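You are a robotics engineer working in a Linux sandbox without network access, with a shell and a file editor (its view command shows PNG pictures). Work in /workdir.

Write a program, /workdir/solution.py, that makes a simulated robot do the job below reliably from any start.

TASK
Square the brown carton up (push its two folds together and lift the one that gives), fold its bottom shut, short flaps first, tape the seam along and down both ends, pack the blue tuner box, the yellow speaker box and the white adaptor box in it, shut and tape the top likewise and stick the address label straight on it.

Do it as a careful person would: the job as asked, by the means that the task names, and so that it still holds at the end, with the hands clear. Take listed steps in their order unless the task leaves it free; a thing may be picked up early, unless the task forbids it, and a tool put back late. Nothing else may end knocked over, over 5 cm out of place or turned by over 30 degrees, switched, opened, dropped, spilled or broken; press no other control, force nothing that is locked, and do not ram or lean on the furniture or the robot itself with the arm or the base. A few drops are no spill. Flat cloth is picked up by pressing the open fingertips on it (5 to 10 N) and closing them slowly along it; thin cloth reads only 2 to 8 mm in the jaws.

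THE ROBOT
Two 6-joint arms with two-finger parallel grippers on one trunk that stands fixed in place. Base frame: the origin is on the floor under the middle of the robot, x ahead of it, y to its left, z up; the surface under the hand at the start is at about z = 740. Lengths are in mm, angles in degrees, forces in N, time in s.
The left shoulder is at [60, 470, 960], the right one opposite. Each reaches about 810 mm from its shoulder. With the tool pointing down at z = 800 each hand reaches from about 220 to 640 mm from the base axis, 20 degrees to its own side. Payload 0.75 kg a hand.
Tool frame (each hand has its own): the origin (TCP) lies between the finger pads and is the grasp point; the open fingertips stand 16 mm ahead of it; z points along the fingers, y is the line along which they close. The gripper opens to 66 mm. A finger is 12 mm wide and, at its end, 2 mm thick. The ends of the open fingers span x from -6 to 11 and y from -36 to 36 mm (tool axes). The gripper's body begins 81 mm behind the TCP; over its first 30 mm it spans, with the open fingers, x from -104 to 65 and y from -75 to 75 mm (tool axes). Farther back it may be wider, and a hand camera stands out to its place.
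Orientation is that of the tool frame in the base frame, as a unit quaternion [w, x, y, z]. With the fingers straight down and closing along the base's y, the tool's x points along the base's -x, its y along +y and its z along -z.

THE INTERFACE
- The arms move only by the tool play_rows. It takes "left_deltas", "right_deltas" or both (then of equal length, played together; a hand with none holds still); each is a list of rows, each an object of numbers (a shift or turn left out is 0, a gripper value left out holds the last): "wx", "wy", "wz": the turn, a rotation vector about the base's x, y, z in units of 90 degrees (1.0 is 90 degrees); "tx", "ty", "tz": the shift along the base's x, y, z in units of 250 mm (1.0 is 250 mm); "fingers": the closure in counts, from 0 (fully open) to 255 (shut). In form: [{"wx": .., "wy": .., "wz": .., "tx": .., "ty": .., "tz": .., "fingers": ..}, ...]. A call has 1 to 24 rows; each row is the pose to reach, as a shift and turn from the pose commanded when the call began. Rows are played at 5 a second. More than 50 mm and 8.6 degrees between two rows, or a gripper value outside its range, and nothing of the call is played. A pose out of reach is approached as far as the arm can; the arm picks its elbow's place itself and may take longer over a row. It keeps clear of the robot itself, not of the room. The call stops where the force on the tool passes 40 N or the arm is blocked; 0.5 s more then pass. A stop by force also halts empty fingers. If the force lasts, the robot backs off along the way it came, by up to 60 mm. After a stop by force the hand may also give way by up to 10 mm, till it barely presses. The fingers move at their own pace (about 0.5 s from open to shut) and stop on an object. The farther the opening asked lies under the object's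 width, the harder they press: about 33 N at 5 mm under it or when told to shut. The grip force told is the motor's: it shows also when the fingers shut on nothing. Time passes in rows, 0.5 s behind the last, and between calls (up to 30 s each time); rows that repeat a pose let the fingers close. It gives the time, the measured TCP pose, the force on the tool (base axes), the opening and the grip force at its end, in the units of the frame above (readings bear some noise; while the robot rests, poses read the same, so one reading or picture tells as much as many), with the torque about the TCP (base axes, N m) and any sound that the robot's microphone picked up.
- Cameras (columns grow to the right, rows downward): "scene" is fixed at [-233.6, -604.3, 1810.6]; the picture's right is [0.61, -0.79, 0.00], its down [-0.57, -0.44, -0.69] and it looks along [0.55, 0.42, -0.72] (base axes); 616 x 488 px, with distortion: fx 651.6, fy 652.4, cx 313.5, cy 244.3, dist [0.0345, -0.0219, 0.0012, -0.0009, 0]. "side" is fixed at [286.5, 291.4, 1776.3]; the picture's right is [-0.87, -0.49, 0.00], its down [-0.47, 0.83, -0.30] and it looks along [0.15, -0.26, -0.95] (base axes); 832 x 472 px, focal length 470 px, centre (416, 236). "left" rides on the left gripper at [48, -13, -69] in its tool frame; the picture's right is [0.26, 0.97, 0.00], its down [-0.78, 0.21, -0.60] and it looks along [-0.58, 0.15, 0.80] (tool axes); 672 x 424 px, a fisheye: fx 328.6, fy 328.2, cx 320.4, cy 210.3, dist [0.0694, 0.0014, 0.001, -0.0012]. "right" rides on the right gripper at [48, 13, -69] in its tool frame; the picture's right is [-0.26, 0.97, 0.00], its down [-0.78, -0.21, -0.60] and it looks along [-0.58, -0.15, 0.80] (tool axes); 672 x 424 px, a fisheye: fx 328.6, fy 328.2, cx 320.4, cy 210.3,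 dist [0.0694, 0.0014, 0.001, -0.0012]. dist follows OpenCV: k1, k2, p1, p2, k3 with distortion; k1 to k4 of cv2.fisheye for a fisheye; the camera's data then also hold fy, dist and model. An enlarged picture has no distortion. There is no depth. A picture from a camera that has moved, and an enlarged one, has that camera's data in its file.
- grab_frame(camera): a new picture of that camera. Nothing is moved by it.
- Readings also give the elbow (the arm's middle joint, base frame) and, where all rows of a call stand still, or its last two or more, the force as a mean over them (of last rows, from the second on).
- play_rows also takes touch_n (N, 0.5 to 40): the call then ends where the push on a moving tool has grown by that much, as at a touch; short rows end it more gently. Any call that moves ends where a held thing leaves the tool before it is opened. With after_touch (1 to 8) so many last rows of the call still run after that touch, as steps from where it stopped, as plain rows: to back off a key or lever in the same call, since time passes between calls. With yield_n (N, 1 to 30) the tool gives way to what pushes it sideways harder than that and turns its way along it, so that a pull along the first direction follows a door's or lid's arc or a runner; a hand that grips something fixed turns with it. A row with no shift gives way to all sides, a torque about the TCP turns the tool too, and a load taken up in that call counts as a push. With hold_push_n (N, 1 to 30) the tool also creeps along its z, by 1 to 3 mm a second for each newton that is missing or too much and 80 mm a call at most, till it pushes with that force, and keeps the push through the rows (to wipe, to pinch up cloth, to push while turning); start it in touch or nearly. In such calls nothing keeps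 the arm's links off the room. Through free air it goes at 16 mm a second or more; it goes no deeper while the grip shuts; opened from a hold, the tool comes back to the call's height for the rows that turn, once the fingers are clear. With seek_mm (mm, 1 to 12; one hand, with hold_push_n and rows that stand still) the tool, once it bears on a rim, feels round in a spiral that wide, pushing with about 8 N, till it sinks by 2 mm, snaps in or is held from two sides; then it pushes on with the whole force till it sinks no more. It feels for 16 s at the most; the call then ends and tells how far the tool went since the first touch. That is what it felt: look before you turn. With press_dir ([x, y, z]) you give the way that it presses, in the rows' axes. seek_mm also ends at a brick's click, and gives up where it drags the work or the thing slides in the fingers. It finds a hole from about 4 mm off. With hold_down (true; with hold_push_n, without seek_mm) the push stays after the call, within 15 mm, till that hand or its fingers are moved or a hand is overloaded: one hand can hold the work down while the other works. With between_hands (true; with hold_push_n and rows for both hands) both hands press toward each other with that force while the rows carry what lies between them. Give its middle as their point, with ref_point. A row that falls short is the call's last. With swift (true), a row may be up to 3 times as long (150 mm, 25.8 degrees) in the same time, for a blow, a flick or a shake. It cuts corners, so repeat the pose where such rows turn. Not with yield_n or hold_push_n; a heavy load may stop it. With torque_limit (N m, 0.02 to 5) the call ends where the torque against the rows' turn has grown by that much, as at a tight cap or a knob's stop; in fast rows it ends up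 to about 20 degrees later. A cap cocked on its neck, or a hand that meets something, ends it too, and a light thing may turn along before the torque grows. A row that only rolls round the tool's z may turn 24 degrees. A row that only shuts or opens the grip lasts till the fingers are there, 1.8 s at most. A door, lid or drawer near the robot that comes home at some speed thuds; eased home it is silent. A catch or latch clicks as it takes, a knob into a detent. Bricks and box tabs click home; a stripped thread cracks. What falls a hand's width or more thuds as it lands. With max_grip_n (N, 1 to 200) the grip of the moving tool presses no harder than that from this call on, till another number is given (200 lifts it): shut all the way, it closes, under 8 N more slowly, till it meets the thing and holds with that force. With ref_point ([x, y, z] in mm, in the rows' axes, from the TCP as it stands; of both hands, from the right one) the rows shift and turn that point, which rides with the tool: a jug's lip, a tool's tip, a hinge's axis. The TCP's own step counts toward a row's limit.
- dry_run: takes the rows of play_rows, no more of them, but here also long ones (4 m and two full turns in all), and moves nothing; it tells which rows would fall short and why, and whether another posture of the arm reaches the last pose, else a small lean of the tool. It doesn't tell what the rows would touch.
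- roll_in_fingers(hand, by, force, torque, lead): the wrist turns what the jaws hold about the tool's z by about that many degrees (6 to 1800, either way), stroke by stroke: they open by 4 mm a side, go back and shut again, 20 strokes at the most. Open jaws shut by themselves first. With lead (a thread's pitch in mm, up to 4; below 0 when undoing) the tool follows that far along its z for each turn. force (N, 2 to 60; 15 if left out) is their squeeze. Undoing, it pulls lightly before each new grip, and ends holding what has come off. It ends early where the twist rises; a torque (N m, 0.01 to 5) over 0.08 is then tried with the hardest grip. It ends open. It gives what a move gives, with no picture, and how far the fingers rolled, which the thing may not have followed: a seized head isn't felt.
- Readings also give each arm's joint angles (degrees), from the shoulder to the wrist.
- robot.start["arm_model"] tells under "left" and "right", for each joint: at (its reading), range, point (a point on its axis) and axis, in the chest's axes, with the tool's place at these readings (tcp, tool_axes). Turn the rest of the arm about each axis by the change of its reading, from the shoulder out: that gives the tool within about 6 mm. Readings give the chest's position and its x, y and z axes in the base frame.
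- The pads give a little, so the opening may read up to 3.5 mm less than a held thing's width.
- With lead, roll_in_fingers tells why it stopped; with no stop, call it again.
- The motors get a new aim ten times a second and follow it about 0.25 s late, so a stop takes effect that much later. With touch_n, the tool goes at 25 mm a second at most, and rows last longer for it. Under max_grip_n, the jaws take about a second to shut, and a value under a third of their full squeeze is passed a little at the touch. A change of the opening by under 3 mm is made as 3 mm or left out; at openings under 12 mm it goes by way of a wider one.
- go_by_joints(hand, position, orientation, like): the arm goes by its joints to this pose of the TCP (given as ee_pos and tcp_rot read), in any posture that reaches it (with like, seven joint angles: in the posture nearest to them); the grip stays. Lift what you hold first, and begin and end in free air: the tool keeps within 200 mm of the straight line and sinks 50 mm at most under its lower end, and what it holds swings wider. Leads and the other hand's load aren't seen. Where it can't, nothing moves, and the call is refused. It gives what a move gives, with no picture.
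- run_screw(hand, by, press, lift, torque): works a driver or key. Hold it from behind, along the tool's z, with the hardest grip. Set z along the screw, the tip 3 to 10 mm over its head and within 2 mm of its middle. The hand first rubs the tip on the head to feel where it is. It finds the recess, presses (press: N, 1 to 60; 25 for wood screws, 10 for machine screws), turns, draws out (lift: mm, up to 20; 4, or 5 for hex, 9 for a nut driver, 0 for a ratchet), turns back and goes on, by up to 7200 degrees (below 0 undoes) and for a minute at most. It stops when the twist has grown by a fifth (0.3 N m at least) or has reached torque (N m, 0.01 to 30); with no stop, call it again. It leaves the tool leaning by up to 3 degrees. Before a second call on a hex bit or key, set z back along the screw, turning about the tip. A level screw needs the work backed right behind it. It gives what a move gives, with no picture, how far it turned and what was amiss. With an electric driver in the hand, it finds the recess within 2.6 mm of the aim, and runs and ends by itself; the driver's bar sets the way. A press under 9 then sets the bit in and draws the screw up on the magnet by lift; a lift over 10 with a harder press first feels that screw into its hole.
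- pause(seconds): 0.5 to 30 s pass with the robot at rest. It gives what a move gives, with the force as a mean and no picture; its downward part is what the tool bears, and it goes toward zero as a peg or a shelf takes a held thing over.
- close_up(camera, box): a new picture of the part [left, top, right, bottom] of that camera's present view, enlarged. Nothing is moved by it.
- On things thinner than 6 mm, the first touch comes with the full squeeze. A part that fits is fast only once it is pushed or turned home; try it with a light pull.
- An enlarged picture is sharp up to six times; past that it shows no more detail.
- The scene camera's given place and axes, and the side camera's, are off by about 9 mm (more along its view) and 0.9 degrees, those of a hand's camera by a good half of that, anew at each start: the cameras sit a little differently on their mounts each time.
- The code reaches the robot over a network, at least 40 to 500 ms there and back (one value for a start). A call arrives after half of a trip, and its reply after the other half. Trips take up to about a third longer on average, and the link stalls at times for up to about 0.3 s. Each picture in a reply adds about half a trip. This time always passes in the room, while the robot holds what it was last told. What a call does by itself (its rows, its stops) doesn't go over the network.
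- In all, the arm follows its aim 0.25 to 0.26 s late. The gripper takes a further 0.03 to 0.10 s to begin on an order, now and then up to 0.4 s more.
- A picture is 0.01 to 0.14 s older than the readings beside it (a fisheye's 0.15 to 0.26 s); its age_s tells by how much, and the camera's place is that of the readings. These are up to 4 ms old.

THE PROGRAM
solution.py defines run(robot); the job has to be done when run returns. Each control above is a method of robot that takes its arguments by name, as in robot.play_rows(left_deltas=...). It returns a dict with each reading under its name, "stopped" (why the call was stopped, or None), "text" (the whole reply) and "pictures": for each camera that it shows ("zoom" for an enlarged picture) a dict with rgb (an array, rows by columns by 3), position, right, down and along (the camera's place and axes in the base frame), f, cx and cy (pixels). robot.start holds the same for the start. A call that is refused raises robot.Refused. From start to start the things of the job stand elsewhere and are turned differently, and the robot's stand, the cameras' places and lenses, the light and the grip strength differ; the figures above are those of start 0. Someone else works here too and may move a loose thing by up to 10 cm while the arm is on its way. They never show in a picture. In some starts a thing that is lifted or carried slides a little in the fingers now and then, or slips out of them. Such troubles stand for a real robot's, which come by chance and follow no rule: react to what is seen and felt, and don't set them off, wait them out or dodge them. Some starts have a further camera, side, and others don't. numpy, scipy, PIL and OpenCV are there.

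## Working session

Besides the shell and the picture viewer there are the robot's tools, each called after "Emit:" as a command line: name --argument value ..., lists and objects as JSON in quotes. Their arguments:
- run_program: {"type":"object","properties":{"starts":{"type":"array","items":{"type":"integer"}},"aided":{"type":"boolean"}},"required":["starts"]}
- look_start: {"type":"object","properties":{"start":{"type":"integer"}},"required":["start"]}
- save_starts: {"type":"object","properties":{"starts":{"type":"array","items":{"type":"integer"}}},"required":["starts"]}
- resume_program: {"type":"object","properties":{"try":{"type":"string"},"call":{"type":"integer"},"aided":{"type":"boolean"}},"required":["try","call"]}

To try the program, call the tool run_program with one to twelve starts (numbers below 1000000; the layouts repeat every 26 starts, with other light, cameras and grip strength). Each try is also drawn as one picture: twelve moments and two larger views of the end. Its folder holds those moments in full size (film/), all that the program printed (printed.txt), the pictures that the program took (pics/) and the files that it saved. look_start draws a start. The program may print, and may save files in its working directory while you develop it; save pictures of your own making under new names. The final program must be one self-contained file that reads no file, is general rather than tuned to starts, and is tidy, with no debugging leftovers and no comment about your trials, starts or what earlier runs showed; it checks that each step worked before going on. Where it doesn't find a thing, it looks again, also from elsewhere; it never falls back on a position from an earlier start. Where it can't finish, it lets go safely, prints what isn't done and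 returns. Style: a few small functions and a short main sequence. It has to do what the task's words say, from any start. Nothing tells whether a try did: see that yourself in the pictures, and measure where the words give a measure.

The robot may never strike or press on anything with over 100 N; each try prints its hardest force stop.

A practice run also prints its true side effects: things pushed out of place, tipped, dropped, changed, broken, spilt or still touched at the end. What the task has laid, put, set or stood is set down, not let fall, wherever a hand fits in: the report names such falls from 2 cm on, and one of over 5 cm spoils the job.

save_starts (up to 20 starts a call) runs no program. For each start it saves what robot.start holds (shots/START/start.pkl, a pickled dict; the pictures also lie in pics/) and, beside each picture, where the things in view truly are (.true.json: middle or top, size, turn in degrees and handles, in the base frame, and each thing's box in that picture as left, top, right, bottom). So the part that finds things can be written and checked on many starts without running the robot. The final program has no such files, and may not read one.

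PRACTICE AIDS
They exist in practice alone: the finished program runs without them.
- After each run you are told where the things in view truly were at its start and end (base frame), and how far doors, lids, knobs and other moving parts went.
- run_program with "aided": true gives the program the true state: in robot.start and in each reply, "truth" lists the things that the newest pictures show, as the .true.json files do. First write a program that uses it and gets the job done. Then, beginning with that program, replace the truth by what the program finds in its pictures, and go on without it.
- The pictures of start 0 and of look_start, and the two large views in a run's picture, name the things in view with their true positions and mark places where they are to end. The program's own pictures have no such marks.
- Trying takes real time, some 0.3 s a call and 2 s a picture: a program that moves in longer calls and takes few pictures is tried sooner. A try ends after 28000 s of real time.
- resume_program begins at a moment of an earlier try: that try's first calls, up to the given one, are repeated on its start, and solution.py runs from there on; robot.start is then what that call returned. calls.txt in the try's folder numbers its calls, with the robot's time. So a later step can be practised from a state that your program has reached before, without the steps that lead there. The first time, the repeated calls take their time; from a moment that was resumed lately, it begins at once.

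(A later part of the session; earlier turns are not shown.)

```bash
cd /workdir/dev; cat see.py; cat e23.py; cat mk.sh; wc -l *.py
```

```text
from arm import *
from scipy.optimize import least_squares

TABLE = 740.0
CUBE = np.array([[x, y, z] for x in (-1, 1) for y in (-1, 1) for z in (-1, 1)], float)
EDGES = [(i, i | b) for i in range(8) for b in (1, 2, 4) if not i & b]
FLAP = 86.5

def block(centre, size, R=np.eye(3)):
    return (CUBE * np.asarray(size) / 2) @ R.T + centre

def carton(wall=90.0, bottom=(0, 0, 0, 0), top=(0, 0, 0, 0)):
    """Corners of the twelve panels. x runs from bottom to top, y along the seam, z from front to back wall.
    Flap angles are given front, left, back, right."""
    lean = 170 * np.array([0, -np.cos(np.radians(wall)), np.sin(np.radians(wall))])
    ring = [np.array([0, -120., -85]), np.array([0, 120., -85])]
    ring += [ring[1] + lean, ring[0] + lean]
    out = []
    for i in range(4):
        a, b = ring[i], ring[(i + 1) % 4]
        along = unit(b - a); inward = np.cross(X, along)
        mid, width, half = (a + b) / 2 - 2 * inward, np.linalg.norm(b - a), (50.7, 46.7)[i % 2]
        out.append(block(mid, [2 * half, width, 4], np.column_stack([X, along, inward])))
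        for end, angle in ((-1, bottom[i]), (1, top[i])):
            d = end * X * np.cos(np.radians(angle)) + inward * np.sin(np.radians(angle))
            out.append(block(mid + end * half * X + d * FLAP / 2, [FLAP, width - 6, 4], np.column_stack([d, along, np.cross(d, along)])))
    return np.array(out)

def cam_pose(pic):
    u, _, v = np.linalg.svd(np.column_stack([pic['right'], pic['down'], pic['along']]))
    return pose(pic['position'], u @ v)

def placed(pic, T):
    return dict(pic, position=T[:3, 3], right=T[:3, 0], down=T[:3, 1], along=T[:3, 2])

def nudge(x):
    return pose(x[:3], Rot.from_rotvec(np.radians(x[3:6])).as_matrix())

def chroma(rgb):
    l = np.log(rgb.astype(np.float32) + 8)
    return np.stack([l[..., 0] - l[..., 1], l[..., 1] - l[..., 2]], -1)

def paint(pic, solids, scale=1):
    """Mask of these blocks in the picture."""
    mask = np.zeros(np.multiply(pic['rgb'].shape[:2], scale), np.uint8)
    s = np.linspace(0, 1, 7)[:-1, None]
    for c in solids:
        for face in ((0, 1, 3, 2), (4, 5, 7, 6), (0, 1, 5, 4), (2, 3, 7, 6), (0, 2, 6, 4), (1, 3, 7, 5)):
            P = np.vstack([c[a] + (c[b] - c[a]) * s for a, b in zip(face, face[1:] + face[:1])])
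            cv2.fillPoly(mask, [np.round(np.clip((project(pic, P) + 0.5) * scale - 0.5, -3e4, 3e4) * 8).astype(np.int32)], 1, shift=3)
    return mask

def outline(pic, solids, step=8):
    """Points on the blocks' common outline: weights over their corners, pixels and outward normals."""
    corners = solids.reshape(-1, 3); rows = []
    for k in range(len(solids)):
        for i, j in EDGES:
            i, j = 8 * k + i, 8 * k + j; n = int(np.linalg.norm(corners[i] - corners[j]) / step)
            rows += [(i, j, (m + 0.5) / n) for m in range(n)]
    i, j, s = map(np.array, zip(*rows))
    W = np.zeros((len(s), len(corners))); W[np.arange(len(s)), i] = 1 - s; W[np.arange(len(s)), j] = s
    P = W @ corners; p = project(pic, P)
    t = project(pic, P + 0.01 * (corners[j] - corners[i])) - p
    n = np.c_[-t[:, 1], t[:, 0]] / (np.linalg.norm(t, axis=1)[:, None] + 1e-9)
    mask = paint(pic, solids, 3).astype(np.float32)
    inside = lambda d: sample(mask, (p + d * n + 0.5) * 3 - 0.5)
    n *= np.where(inside(2) > inside(-2), -1, 1)[:, None]
    keep = (inside(0.7) < 0.3) & (inside(3) < 0.1) & (inside(-1.5) > 0.9)
    return W[keep], p[keep], n[keep]

def fingers(T, gap=66.0, margin=0.0):
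    """The two fingers as blocks."""
    out = []
    for s in (1, -1):
        y = gap / 2
        c = [[x, s * b, z] for xs, z, ys in (((-30, 27), -50, (y + 4, y + 25)), ((-6, 8), 17, (y, y + 3))) for x in xs for b in ys]
        c = np.array(c, float); c += margin * np.sign(c - np.repeat([c[:4].mean(0), c[4:].mean(0)], 4, 0)) + margin * np.outer([0] * 4 + [1] * 4, Z)
        out.append(put(T, c))
    return np.array(out)


def hand_blocks(T, gap=66.0, margin=0.0):
    parts = [((0, 0, -85), (44, 152, 30)), ((0, 0, -120), (50, 44, 40)), ((-82, 0, -118), (56, 44, 54)), ((-40, 0, -125), (40, 30, 24)),
             ((44, 0, -76), (42, 46, 20)), ((0, 0, -185), (62, 76, 90))]
    return np.concatenate([fingers(T, gap, margin), [put(T, block(c, np.add(s, 2 * margin))) for c, s in parts]])

def arm_blocks(h, q, gap=66.0, margin=0.0):
    shoulder, elbow, wrist, F, T = links(h, q)
    upper = rz(-SIDE[h] * q[0]) @ ry(q[1])
    return np.concatenate([hand_blocks(T, gap, margin), [block((elbow + wrist) / 2, np.add([340, 80, 80], 2 * margin), F),
                           block(shoulder + upper @ [25, 0, 150], np.add([100, 90, 360], 2 * margin), upper)]])

def likeness(view, colour, spread=(0.12, 0.2)):
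    return np.exp(-(((view['chroma'] - colour) / spread) ** 2).sum(-1)).astype(np.float32)

def main_colour(view, mask, colour, spread=(0.12, 0.2)):
    """The commonest colour near the expected one within the mask."""
    c = view['chroma'][(mask > 0) & (view['clear'] > 0)]
    for k in (1.3, 0.8, 0.5):
        near = c[(np.abs(c - colour) < k * np.array(spread)).all(1)]
        if len(near) < 30: break
        colour = np.median(near, 0)
    return colour

def edge_hits(view, solids, like, reach, step=8):
    """Where the blocks' outline really lies: corner weights, pixels and normals of the edges found within reach."""
    W, p, n = outline(view, solids, step)
    s = np.arange(-reach - 3, reach + 3.01, 0.5); uv = p[:, None] + n[:, None] * s[:, None]
    a, clear, rgb = sample(like, uv), sample(view['clear'], uv), sample(view['smooth'], uv)
    r = np.linalg.norm(rgb[:, 8:-4] - rgb[:, 4:-8], axis=-1) * np.clip(a[:, :-12] - a[:, 12:], 0, 1) * clear[:, :-12] * clear[:, 12:]
    k = r.argmax(1); good = (r.max(1) > 6) & (k > 0) & (k < r.shape[1] - 1)
    i, k = np.nonzero(good)[0], k[good]
    fine = (r[i, k - 1] - r[i, k + 1]) / (2 * (r[i, k - 1] - 2 * r[i, k] + r[i, k + 1]) - 1e-9)
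    return W[i], p[i] + n[i] * (s[6:-6][k] + 0.5 * fine)[:, None], n[i], int((sample(view['clear'], p) > 0.99).sum())

def misses(view, solids, hits):
    W, target, normal, _ = hits
    return ((project(view, W @ solids.reshape(-1, 3)) - target) * normal).sum(1)

def fit(views, likes, model, sigma, reaches, step=8, start=None):
    """Adjusts x, from zero and within about sigma, till the outlines of model(x) = [(view, blocks), ...] lie on the edges seen.
    Gives x and, for each view, the share of the outline that was found."""
    x = np.zeros(len(sigma)) if start is None else start
    for reach in reaches:
        hits = [edge_hits(v, s, like, reach, step) for (v, s), like in zip(model(x), likes)]
        scale = max(0.7, reach / 5)
        def cost(x):
            r = np.concatenate([misses(v, s, h) for (v, s), h in zip(model(x), hits)]) / scale
            return np.r_[np.sign(r) * np.sqrt(np.log1p(r * r)) * 0.5, x / sigma]
        x = least_squares(cost, x, x_scale=sigma, max_nfev=12).x
    return x, [(np.abs(misses(v, s, h)) < 1.5).sum() / max(h[3], 20) for (v, s), h in zip(model(x), hits)]

def search(view, like, frame, size, span, turns, cell=3.0):
    """The best place for a rectangle of this colour on the frame's x-y plane, and the share of it that matches."""
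    half = np.hypot(*size) / 2 + span; us = np.arange(-half, half, cell)
    U, V = np.meshgrid(us, us, indexing='ij'); best = (-np.inf, None)
    for a in turns:
        F = frame @ pose([0, 0, 0], rz(a))
        uv = project(view, put(F, np.stack([U, V, 0 * U], -1).reshape(-1, 3)))
        score = ((sample(like, uv) - 0.4) * sample(view['clear'], uv)).reshape(U.shape)
        r = cv2.boxFilter(score, -1, (round(size[1] / cell) | 1, round(size[0] / cell) | 1), borderType=cv2.BORDER_CONSTANT)
        r[np.hypot(U, V) > span] = -1
        i, j = np.unravel_index(r.argmax(), r.shape)
        if r[i, j] > best[0]: best = (r[i, j], F @ pose([us[i], us[j], 0]))
    return best[1], best[0] / 0.6
def run(robot):
    b = Bot(robot); e = restore(b, '/workdir/runs/028_start7/gun.pkl'); C, K = e['C'], e['K']; cams(); b.load['right'] = 0.37
    C = pose([1, 0, 0]) @ C
    go, side = C[:3, 1], C[:3, 2]; top = put(C, [-52.7, 0, 0])
    G = lambda y, z, be: gun_at(K, top + go * y + Z * z, be, go)
    def look():
        c, s = watch(b, top, 230); roller(b, c if c is not None and FAKE_OK else C)
    goto(b, 'right', [G(-175, 80, 90), G(-165, -60, 90), G(135, -60, 38)], deg=4); look()
    K = gun_true(b) if FAKE_OK else K
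    b.move(right=G(-160, -70, 90), mm=15, free=1); b.move(right=G(-160, -60, 90), mm=5, free=1); look()
    keep(b, 'ready', C=C, K=K)
    b.move(right=G(-126, -60, 90), mm=6); look()
    b.move(right=G(-126, -10, 90), mm=7); look()
    b.move(right=[G(-126, 5, 90)], mm=4); look()
    b.move(right=[G(-115, 3, 90), G(-100, -3, 90)], mm=4); look()
    b.move(right=G(-10, -3, 90), mm=10); look()
    hold = lambda z, y=85: tool(put(C, [-52.7 - z, y, 0]), -Z * cosd(43) - go * sind(43), x=go)
    lean = unit(side + 0.45 * go)
    pin = lambda z: tool(top + side * 64 + go * 20 + Z * z, -Z * cosd(55) - lean * sind(55), x=lean)
    b.move(left=[hold(15), hold(40, 110)], mm=12); b.move(left=pin(40), lf=255, free=1); b.move(left=pin(-16), mm=8); look()
    keep(b, 'half', C=C, K=K)
    b.move(right=G(95, -3, 90), mm=10); look()
    b.move(right=[G(112, -2, 75), G(124, -4, 62)], mm=6, deg=3); look()
    b.move(right=[G(127, -15, 48), G(127, -28, 38)], mm=6, deg=3); look()
    b.move(right=G(127, -62, 38), mm=6); look()
    for be in (46, 52, 58):
        b.move(right=G(130, -62, be), mm=6, deg=2); look()
    b.move(right=G(155, -60, 50), mm=8); b.move(left=pin(30), mm=10); b.move(left=PARK, lf=0, free=1)
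    T = b.want('right'); w = put(T, [0, 0, -199.8]); U = lambda a: pose(w, turn(np.cross(side, Z), a)) @ pose(-w) @ T
    b.move(right=[U(30), U(60)], deg=4)
    A = lambda e: np.array([10, -30, 120, 0, -e, 0.])
    b.move(right=A(20), mm=25); b.move(right=A(-75), deg=5)
    T = cam_at(b, 'left', top + go * 290 + side * 50 + Z * 40, top + go * 110 - Z * 40, down=Z)
    goto(b, 'left', [T]); b.shot('left', [220, 110, 420, 310])
    keep(b, 'taped', C=C)
    N = level([421, -473, 777], -5); R = N[:3, :3]
    tip = put(N, [153, -17, -29])
    H = lambda a, z=0: pose(tip + R @ ry(a) @ [-203, 0, 25 + z * 0] + Z * z, R @ rz(-6) @ aim(-Z, -Y))
    goto(b, 'right', [H(48, 120), H(48), H(0)], mm=25)
    def see(): b.shot('scene', around(SCENE['scene'], put(N, [0, 0, 50]), 220)); gunline(b)
    b.move(right=H(48, 30), mm=15, free=1); see()
    b.move(right=[H(48), H(40), H(30)], mm=8); see()
    b.move(right=[H(20), H(10), H(0)], mm=8); see()
    b.move(right=[H(0)] * 3, rf=60); b.load['right'] = 0; b.move(right=H(0, 120), mm=15); see()
    keep(b, 'laid', C=C)
#!/bin/bash
# usage: mk.sh exp.py  -> concatenates the library files and the experiment into solution.py
cd /workdir/dev; cat "$@" | grep -v '^from \(core\|kin\|bot\|arm\|see\|steps\) import' > ../solution.py
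   79 arm.py
  126 bot.py
   33 cal1.py
   75 core.py
  141 dbg.py
   45 design.py
   32 e1.py
   16 e10.py
   25 e11.py
   18 e12.py
   32 e13.py
   18 e14.py
   37 e15.py
   37 e16.py
   33 e17.py
   18 e18.py
   21 e19.py
   22 e2.py
   23 e20.py
   23 e21.py
    8 e22.py
   45 e23.py
    9 e24.py
   12 e25.py
   20 e3.py
   25 e4.py
   21 e5.py
   13 e6.py
   24 e7.py
   17 e8.py
   17 e9.py
   44 fake.py
   21 fit1.py
   37 fit2.py
   17 kin.py
   21 mont.py
   45 pnp.py
  145 see.py
   48 steps.py
   13 t1.py
   12 v1.py
 1468 total
```

```bash
cd /workdir/dev
cat e7.py e11.py e13.py e14.py e16.py e17.py fake.py
```

```text
def run(robot):
    b = Bot(robot); C = restore(b, '/workdir/runs/009_start7/cal.pkl')['C']; cams()
    G = C @ pose([0, 0, -89]); R = C[:3, :3]
    P = lambda *p: put(G, p); V = lambda *v: R @ np.array(v, float)
    L = lambda y, z, a=25: tool(P(18, y, z), V(0, -sind(a), -cosd(a)), x=V(0, 1, -1))
    Rr = lambda y, z, a=0: tool(P(0, y, z), V(0, sind(a), -cosd(a)), x=V(0, 1, 0))
    S = lambda y, z: tool(P(0, y, z), -Z, y=V(0, 1, 0))
    b.move(left=S(130, 70), lf=255, free=1)
    b.move(left=S(130, 15), mm=15, free=1)
    b.move(left=S(130, 2), mm=5)
    b.move(left=S(75, 2), mm=8)
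    b.move(left=S(85, 60))
    b.move(left=L(85, 60, 30))
    peek(b, 'side', P(0, -80, 50), 300)
    G = G @ pose([0, -50, 0])
    b.move(left=L(134, 25, 30), right=Rr(-308, 70), rf=255, free=1)
    b.move(left=L(136, 10, 30), right=Rr(-308, 15), mm=15, free=1)
    b.move(left=L(134, -2, 30), right=Rr(-308, 2), mm=5)
    b.move(left=L(128, -2, 30), right=Rr(-300, 2), mm=5)
    v = b.look('right'); v = b.look('left')
    for k, up, a in ((10, 0, 0), (18, 3, 0), (22, 10, 0), (24, 20, 0), (24, 40, 5), (24, 70, 15)):
        if not b.move(left=L(128 - k, -2, 30), right=Rr(-300 + k, 2 + up, a), mm=4): break
        peek(b, 'side', P(0, -80, 50), 300)
    keep(b, 'half')
def run(robot):
    b = Bot(robot); restore(b, '/workdir/runs/014_start7/half.pkl'); cams()
    C, s = true_carton(b); R = C[:3, :3]; V = lambda *v: R @ np.array(v, float)
    F = C @ panel(2, s['wall'])
    P = lambda d, up=0: tool(put(F, [86.5 - d, 0, 0]) + V(0, 76, up - 12), -Z, y=X)
    b.move(left=pose([380, 330, 1000], aim(-Z, Y)), right=pose([330, -280, 1020], b.want('right')[:3, :3]), rf=255, free=1)
    b.move(right=posture('right', [P(-25, 80), P(-25), P(85)], b.q['right']), free=1)
    b.move(right=P(-25), free=1); b.move(right=P(80), mm=12); b.move(right=[P(65), P(55, 80)], mm=20)
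    C, s = watch(b)
    if C[0, 3] < 440: C = pose([85, 0, 0]) @ C
    R = C[:3, :3]; F = C @ panel(2, s['wall']); P = 27; W = 20
    z = V(cosd(W) * cosd(P), sind(W) * cosd(P), -sind(P))
    n = V(sind(P), 0, cosd(P))
    T = lambda d: tool(put(F, [86.5 - 28, 0, 0]) + V(0, 70, 18) - d * z, z, y=-n)
    def held(a, lift, dx):
        pivot = put(C, [137, 0, -89]); M = pose(pivot + [dx, 0, lift]) @ pose([0, 0, 0], turn(R[:, 1], a)) @ pose(-pivot)
        return M @ T(0)
    b.move(right=posture('right', [pose([0, 0, 60]) @ T(50), T(50), T(0), held(0, 40, 0), held(45, 50, -150), held(70, 30, -220)], b.q['right']), rf=0, free=1)
    b.move(right=T(50), free=1)
    b.move(right=T(0), mm=15); watch(b)
    b.move(right=[T(0)] * 3, rf=255); watch(b)
    b.move(right=held(0, 60, 0), mm=12); watch(b)
    b.move(right=[held(20, 60, -50), held(45, 60, -150)], mm=20); watch(b)
    b.move(right=[held(65, 60, -220)], mm=20); watch(b)
    keep(b, 'hang')
def stood(p, yaw=0.0):
    """Carton frame, bottom up, y along +Y."""
    return pose([p[0], p[1], TABLE + 137.2], rz(yaw) @ np.column_stack([-Z, Y, X]))
def run(robot):
    b = Bot(robot); restore(b, '/workdir/runs/023_start7/hang.pkl'); cams()
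    C, s = true_carton(b); K = np.linalg.inv(C) @ b.want('right')
    G = stood([420, 40])
    b.move(right=pose([0, 0, 20]) @ G @ K, mm=15); b.move(right=G @ K, mm=6); C, s = watch(b)
    b.move(right=[G @ K] * 3, rf=100)
    T = b.want('right'); b.move(right=pose(T[:3, 3] - 50 * T[:3, 2], T[:3, :3]), mm=15); C, s = watch(b)
    keep(b, "stand"); C = C if gap(C, G)[0] < 30 else G
    def grip(C, wall, i, up=0):
        side = 1 if i == 0 else -1
        F = C @ panel(i, wall); y = C[:3, 1]
        return tool(put(F, [86.5 - 25, 0, 0]) + side * 80 * y + up * Z, -Z * cosd(35) - side * y * sind(35), x=-side * y)
    w0 = s['wall']
    def both(w, up=0):
        M = C @ pose([0, 85 * (cosd(w) - cosd(w0)), -85 * (sind(w) - sind(w0))]) 
        return dict(left=grip(M, w, 0, up), right=grip(M, w, 2, up))
    a = both(w0, 60)
    b.move(**{h: posture(h, [a[h]] + [both(w)[h] for w in (w0, 90, 150)], b.q[h]) for h in SIDE}, lf=100, rf=100, free=1)
    b.move(**a, free=1)
    b.move(**both(w0), mm=15); watch(b)
    b.move(**{h: [T] * 3 for h, T in both(w0).items()}, lf=255, rf=255); watch(b)
    for ws in ((45, 60, 75, 90), (105, 120), (135, 145)):
        b.move(**{h: [both(w, 5)[h] for w in ws] for h in SIDE}, mm=10); watch(b)
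    keep(b, 'over', C=C, w0=w0)
    b.move(**{h: [both(w, 5)[h] for w in (135, 120, 105, 90)] for h in SIDE}, mm=10); b.move(**both(90), mm=5); watch(b)
    keep(b, 'square', C=C, w0=w0)
    b.move(**{h: [T] * 3 for h, T in both(90).items()}, lf=0, rf=0); watch(b)
    b.move(**both(90, 70), mm=15); watch(b)
    keep(b, 'free')
def poke(C, i, a, r, tilt, off=2.0, end=-1):
    F = C @ panel(i, 90, end, a); inward = C[:3, :3] @ panel(i, 90, end, 0)[:3, 2]
    return tool(put(F, [r, 0, -off]), -Z * cosd(tilt) + inward * sind(tilt), x=inward)
def run(robot):
    b = Bot(robot); restore(b, '/workdir/runs/024_start7/free.pkl'); cams()
    C, s = true_carton(b)
    def both(*ps, **k): return dict(left=[poke(C, 1, *p, **k) for p in ps], right=[poke(C, 3, *p, **k) for p in ps])
    b.move(**both((0, 130, 35), off=30), lf=255, rf=255, free=1)
    b.move(**both((0, 65, 35), off=25), free=1)
    b.move(**both((0, 65, 35), (20, 65, 35), (45, 65, 35)), mm=10); watch(b)
    b.move(**both((70, 62, 30), (100, 60, 25)), mm=10); watch(b)
    b.move(**both((70, 62, 30), (45, 65, 35), (10, 65, 35)), mm=10); watch(b)
    b.move(**both((45, 65, 35), (70, 62, 30), (100, 60, 25), (125, 60, 18)), mm=10); watch(b)
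    b.move(**both((100, 60, 25), (70, 62, 30), (45, 65, 35), (25, 65, 35)), mm=10); watch(b)
    b.move(**both((45, 65, 35), (70, 62, 30), (100, 60, 25), (125, 60, 18), (145, 62, 10)), mm=10); watch(b)
    b.move(**both((125, 60, 18), (100, 60, 25), (70, 62, 30), (45, 65, 35), (25, 120, 35)), mm=10); watch(b)
    robot.pause(seconds=20); b.calls += 1; watch(b)
    keep(b, 'short', C=C)
def run(robot):
    b = Bot(robot); restore(b, '/workdir/runs/025_start7/short.pkl'); cams()
    C, s = true_carton(b); G = stood([410, 0], 48)
    def nip(i, d): return tool(put(C @ panel(i), [-d, 0, 0]) + 6 * C[:3, 2], -Z * cosd(12) + C[:3, 2] * sind(12), x=-C[:3, 2])
    b.move(left=up(b.want('left'), 30), right=up(b.want('right'), 30), lf=0, rf=0, free=1)
    b.move(left=nip(1, -100), right=nip(3, -100), free=1)
    b.move(left=nip(1, -40), right=nip(3, -40), free=1)
    b.move(left=nip(1, 30), right=nip(3, 30), mm=10); watch(b)
    for f in (150, 200, 216):
        b.move(left=[nip(1, 30)] * 2, right=[nip(3, 30)] * 2, lf=f, rf=f); watch(b)
    b.move(left=[nip(1, 30)] * 3, right=[nip(3, 30)] * 3, lf=0, rf=0)
    b.move(left=nip(1, -100), right=nip(3, -100), mm=15); C, s = watch(b)
    keep(b, 'nipped')
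    grip = lambda C: tool(put(C @ panel(0), [86.5 - 25, 0, 0]), -Z * cosd(25) + C[:3, 1] * sind(25), x=C[:3, 1])
    b.move(left=pose([380, 300, 1080], b.want('left')[:3, :3]), right=up(b.want('right'), 40), rf=100, free=1)
    goto(b, 'right', [up(grip(C), 60), grip(C), grip(G)])
    b.move(right=grip(C), mm=15); b.move(right=[grip(C)] * 3, rf=255)
    b.move(right=[up(grip(C), 12)] + [up(grip(blend(C, G, t)), 12) for t in (.33, .66, 1)], mm=12, deg=4); b.move(right=grip(G), mm=5)
    b.move(right=[grip(G)] * 3, rf=100); b.move(right=up(grip(G), 70), mm=15)
    C, s = watch(b); C = C if gap(C, G)[0] < 25 and gap(C, G)[1] < 15 else G
    def both(*ps, **k): return dict(left=[poke(C, 2, *p, yaw=50, **k) for p in ps], right=[poke(C, 0, *p, yaw=40, **k) for p in ps])
    for h in SIDE: goto(b, h, both((0, 130, 40), (0, 65, 40), (90, 60, 40), off=30)[h], lf=255, rf=255)
    b.move(**both((0, 65, 40), off=25), free=1)
    b.move(**both((0, 65, 40), (20, 65, 40)), mm=8); watch(b)
    b.move(**both((45, 65, 40)), mm=8); watch(b)
    b.move(**both((70, 62, 40), (90, 60, 40)), mm=8); watch(b)
    b.move(**both((100, 60, 40)), mm=8); watch(b)
    b.move(**both((70, 62, 40), (45, 65, 40), (25, 120, 40)), mm=10); C2, s = watch(b); C = C2 if gap(C2, C)[0] < 25 and gap(C2, C)[1] < 15 else C
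    keep(b, 'long', C=C)
    N = level([421, -473, 777], -5); R = N[:3, :3]
    H = lambda z: pose(put(N, [-50, -17, z]), R @ rz(-9) @ aim(-Z, -Y))
    go = C[:3, 1]
    hold = lambda z: tool(put(C, [-52.7 - z, 85, 0]), -Z * cosd(43) - go * sind(43), x=go)
    b.move(left=up(b.want('left'), 30), right=pose([380, -330, 1050], b.want('right')[:3, :3]), lf=0, rf=60, free=1)
    goto(b, 'left', [hold(100), hold(0)])
    b.move(left=hold(0), mm=8); watch(b)
    keep(b, 'held', C=C)
def run(robot):
    b = Bot(robot); C = restore(b, '/workdir/runs/027_start7/held.pkl')['C']; cams()
    N = level([421, -473, 777], -5); R = N[:3, :3]
    H = lambda z: pose(put(N, [-50, -17, z]), R @ rz(-9) @ aim(-Z, -Y))
    go = C[:3, 1]
    hold = lambda z: tool(put(C, [-52.7 - z, 85, 0]), -Z * cosd(43) - go * sind(43), x=go)
    b.move(left=hold(-22), mm=8); watch(b)
    def see(mm=200): b.shot('scene', around(SCENE['scene'], put(b.at('right'), [40, 0, 0]), mm)); gunline(b)
    goto(b, 'right', [H(200), H(0)])
    b.move(right=H(80), free=1); b.move(right=H(-4), mm=20, free=1); b.move(right=H(-4), free=1)
    b.move(right=[H(-4)] * 4, rf=255)
    b.move(right=H(30), mm=8); b.move(right=H(100), mm=12); b.move(right=H(300), mm=16)
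    A = lambda e: np.array([10, -30, 120, 0, -e, 0.])
    b.move(right=A(-75), deg=5, free=1)
    b.move(right=A(55), deg=4); b.move(right=A(20), deg=4); see()
    K = gun_true(b) if FAKE_OK else gun_grip(-10); b.say('K', K[:3, 3], gun_grip(-10)[:3, 3])
    keep(b, 'gun', C=C, K=K)
    top = put(C, [-52.7, 0, 0])
    G = lambda y, z, be: gun_at(K, top + go * y + Z * z, be, go)
    path = [(-175, 80, 75), (-165, -55, 75), (-135, -55, 75), (-135, 11, 75), (-60, 11, 72), (0, 11, 70), (70, 11, 65), (135, 11, 58), (135, -55, 55), (165, -55, 55)]
    goto(b, 'right', [G(*p) for p in path], deg=4); see()
    K = gun_true(b) if FAKE_OK else K
    b.move(right=G(-160, -55, 75), mm=15, free=1); b.move(right=G(-160, -55, 75), free=1); see()
    keep(b, 'ready', C=C, K=K)
    def look():
        watch(b, top, 230); gunline(b); b.say('   ROLLER', (put(np.linalg.inv(C), (b.at('right') @ gun_true(b))[:3, 3]) + [52.7, 0, 0]).round(1) if 'red tape gun' in b.truth else '')
    b.move(right=G(-127, -55, 75), mm=6); look()
    b.move(right=G(-127, -15, 75), mm=8); look()
    b.move(right=[G(-128, 0, 75), G(-122, 3, 75), G(-100, 0, 74)], mm=5); look()
    b.move(right=G(-40, 0, 72), mm=10); look()
    b.shot('side', around(SCENE['side'], top, 250)); b.shot('left'); b.shot('right')
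    keep(b, 'mid', C=C, K=K)
FAKE_OK = 'fake' not in os.getcwd()
"""Offline check of solution.py: follows the rows exactly, no physics. usage: fake.py [state.pkl]"""
import sys, os, pickle, importlib.util, numpy as np
os.makedirs('/tmp/fake', exist_ok=True); os.chdir('/tmp/fake')
spec = importlib.util.spec_from_file_location('sol', '/workdir/solution.py'); S = importlib.util.module_from_spec(spec); spec.loader.exec_module(S)
start = pickle.load(open('/workdir/shots/7/start.pkl', 'rb'))
class Fake:
    class Refused(Exception): pass
    def __init__(s): s.start = start
    def grab_frame(s, camera): return {'truth': list(s.bot.truth.values()) if hasattr(s, 'bot') else [], 'pictures': {camera: start['pictures'].get(camera, start['pictures']['scene'])}}
    def close_up(s, camera, box): return s.grab_frame(camera)
    def pause(s, seconds): return s.bot.last
fake = Fake()
from scipy.spatial import cKDTree
def cloud(blocks):
    t = np.linspace(0, 1, 8); w = np.array([[(a if i & 4 else 1 - a) * (b if i & 2 else 1 - b) * (c if i & 1 else 1 - c) for i in range(8)] for a in t for b in t for c in t if {a, b, c} & {0, 1}])
    return (w @ blocks).reshape(-1, 3)
def dist(P, c, size, yaw):
    d = np.abs((P - c) @ S.rz(yaw)) - np.array(size) / 2
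    return (np.linalg.norm(np.maximum(d, 0), axis=1) + np.minimum(d.max(1), 0)).min()
OBST = {'blue': ([547, 318, 768], [120, 50, 40], -86), 'yellow': ([452, 317, 766], [110, 42, 36], -89), 'white': ([352, 316, 772], [140, 54, 48], -92),
        'oboard': ([442, 317, 744], [220, 340, 8], -89), 'feeder': ([539, -356, 786], [118, 120, 75], -95)}
def play(self, paths, fingers={}, free=False, **kw):
    fake.bot = self; self.calls += 1; last = dict(self.last); msg = ''
    for h, path in paths.items():
        self.q[h] = q = path[-1]
        last[h + '_joint angles'] = np.insert(q - self.error(h, q), 2, 0)
        if fingers.get(h) is not None: last[h + '_finger_gap'] = 66 * (1 - fingers[h] / 255)
        P = np.concatenate([cloud(S.hand_blocks(S.fk(h, p), last[h + '_finger_gap'])) for p in path])
        low = min(S.hand_blocks(S.fk(h, p), last[h + '_finger_gap'])[2:, :, 2].min() for p in path)
        near = min((dist(P, *o), n) for n, o in OBST.items())
        W = np.concatenate([cloud(S.arm_blocks(h, p)[:-1]) for p in path]); body = np.maximum(W[:, 0] - 190, W[:, 2] - 838).min()
        if body < 20: msg += ' BODY %.0f' % body
        msg += ' %s q %s low %.0f tip %.0f %s %.0f' % (h[0], q.round(), low - 740, P[:, 2].min() - 740, near[1], near[0])
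    if len(paths):
        A, B = (cloud(S.arm_blocks(h, self.q[h])) for h in S.SIDE)
        msg += ' | %.0f' % cKDTree(A).query(B)[0].min()
    last['stopped'] = None; self.last = last
    self.say('  #%d n=%d' % (self.calls, len(path)) + msg)
    return True
S.Bot.play = play
S.Bot.say = lambda self, *a: print(*a)
S.peek = lambda *a, **k: None
S.keep = lambda *a, **k: None
S.run(fake)
```

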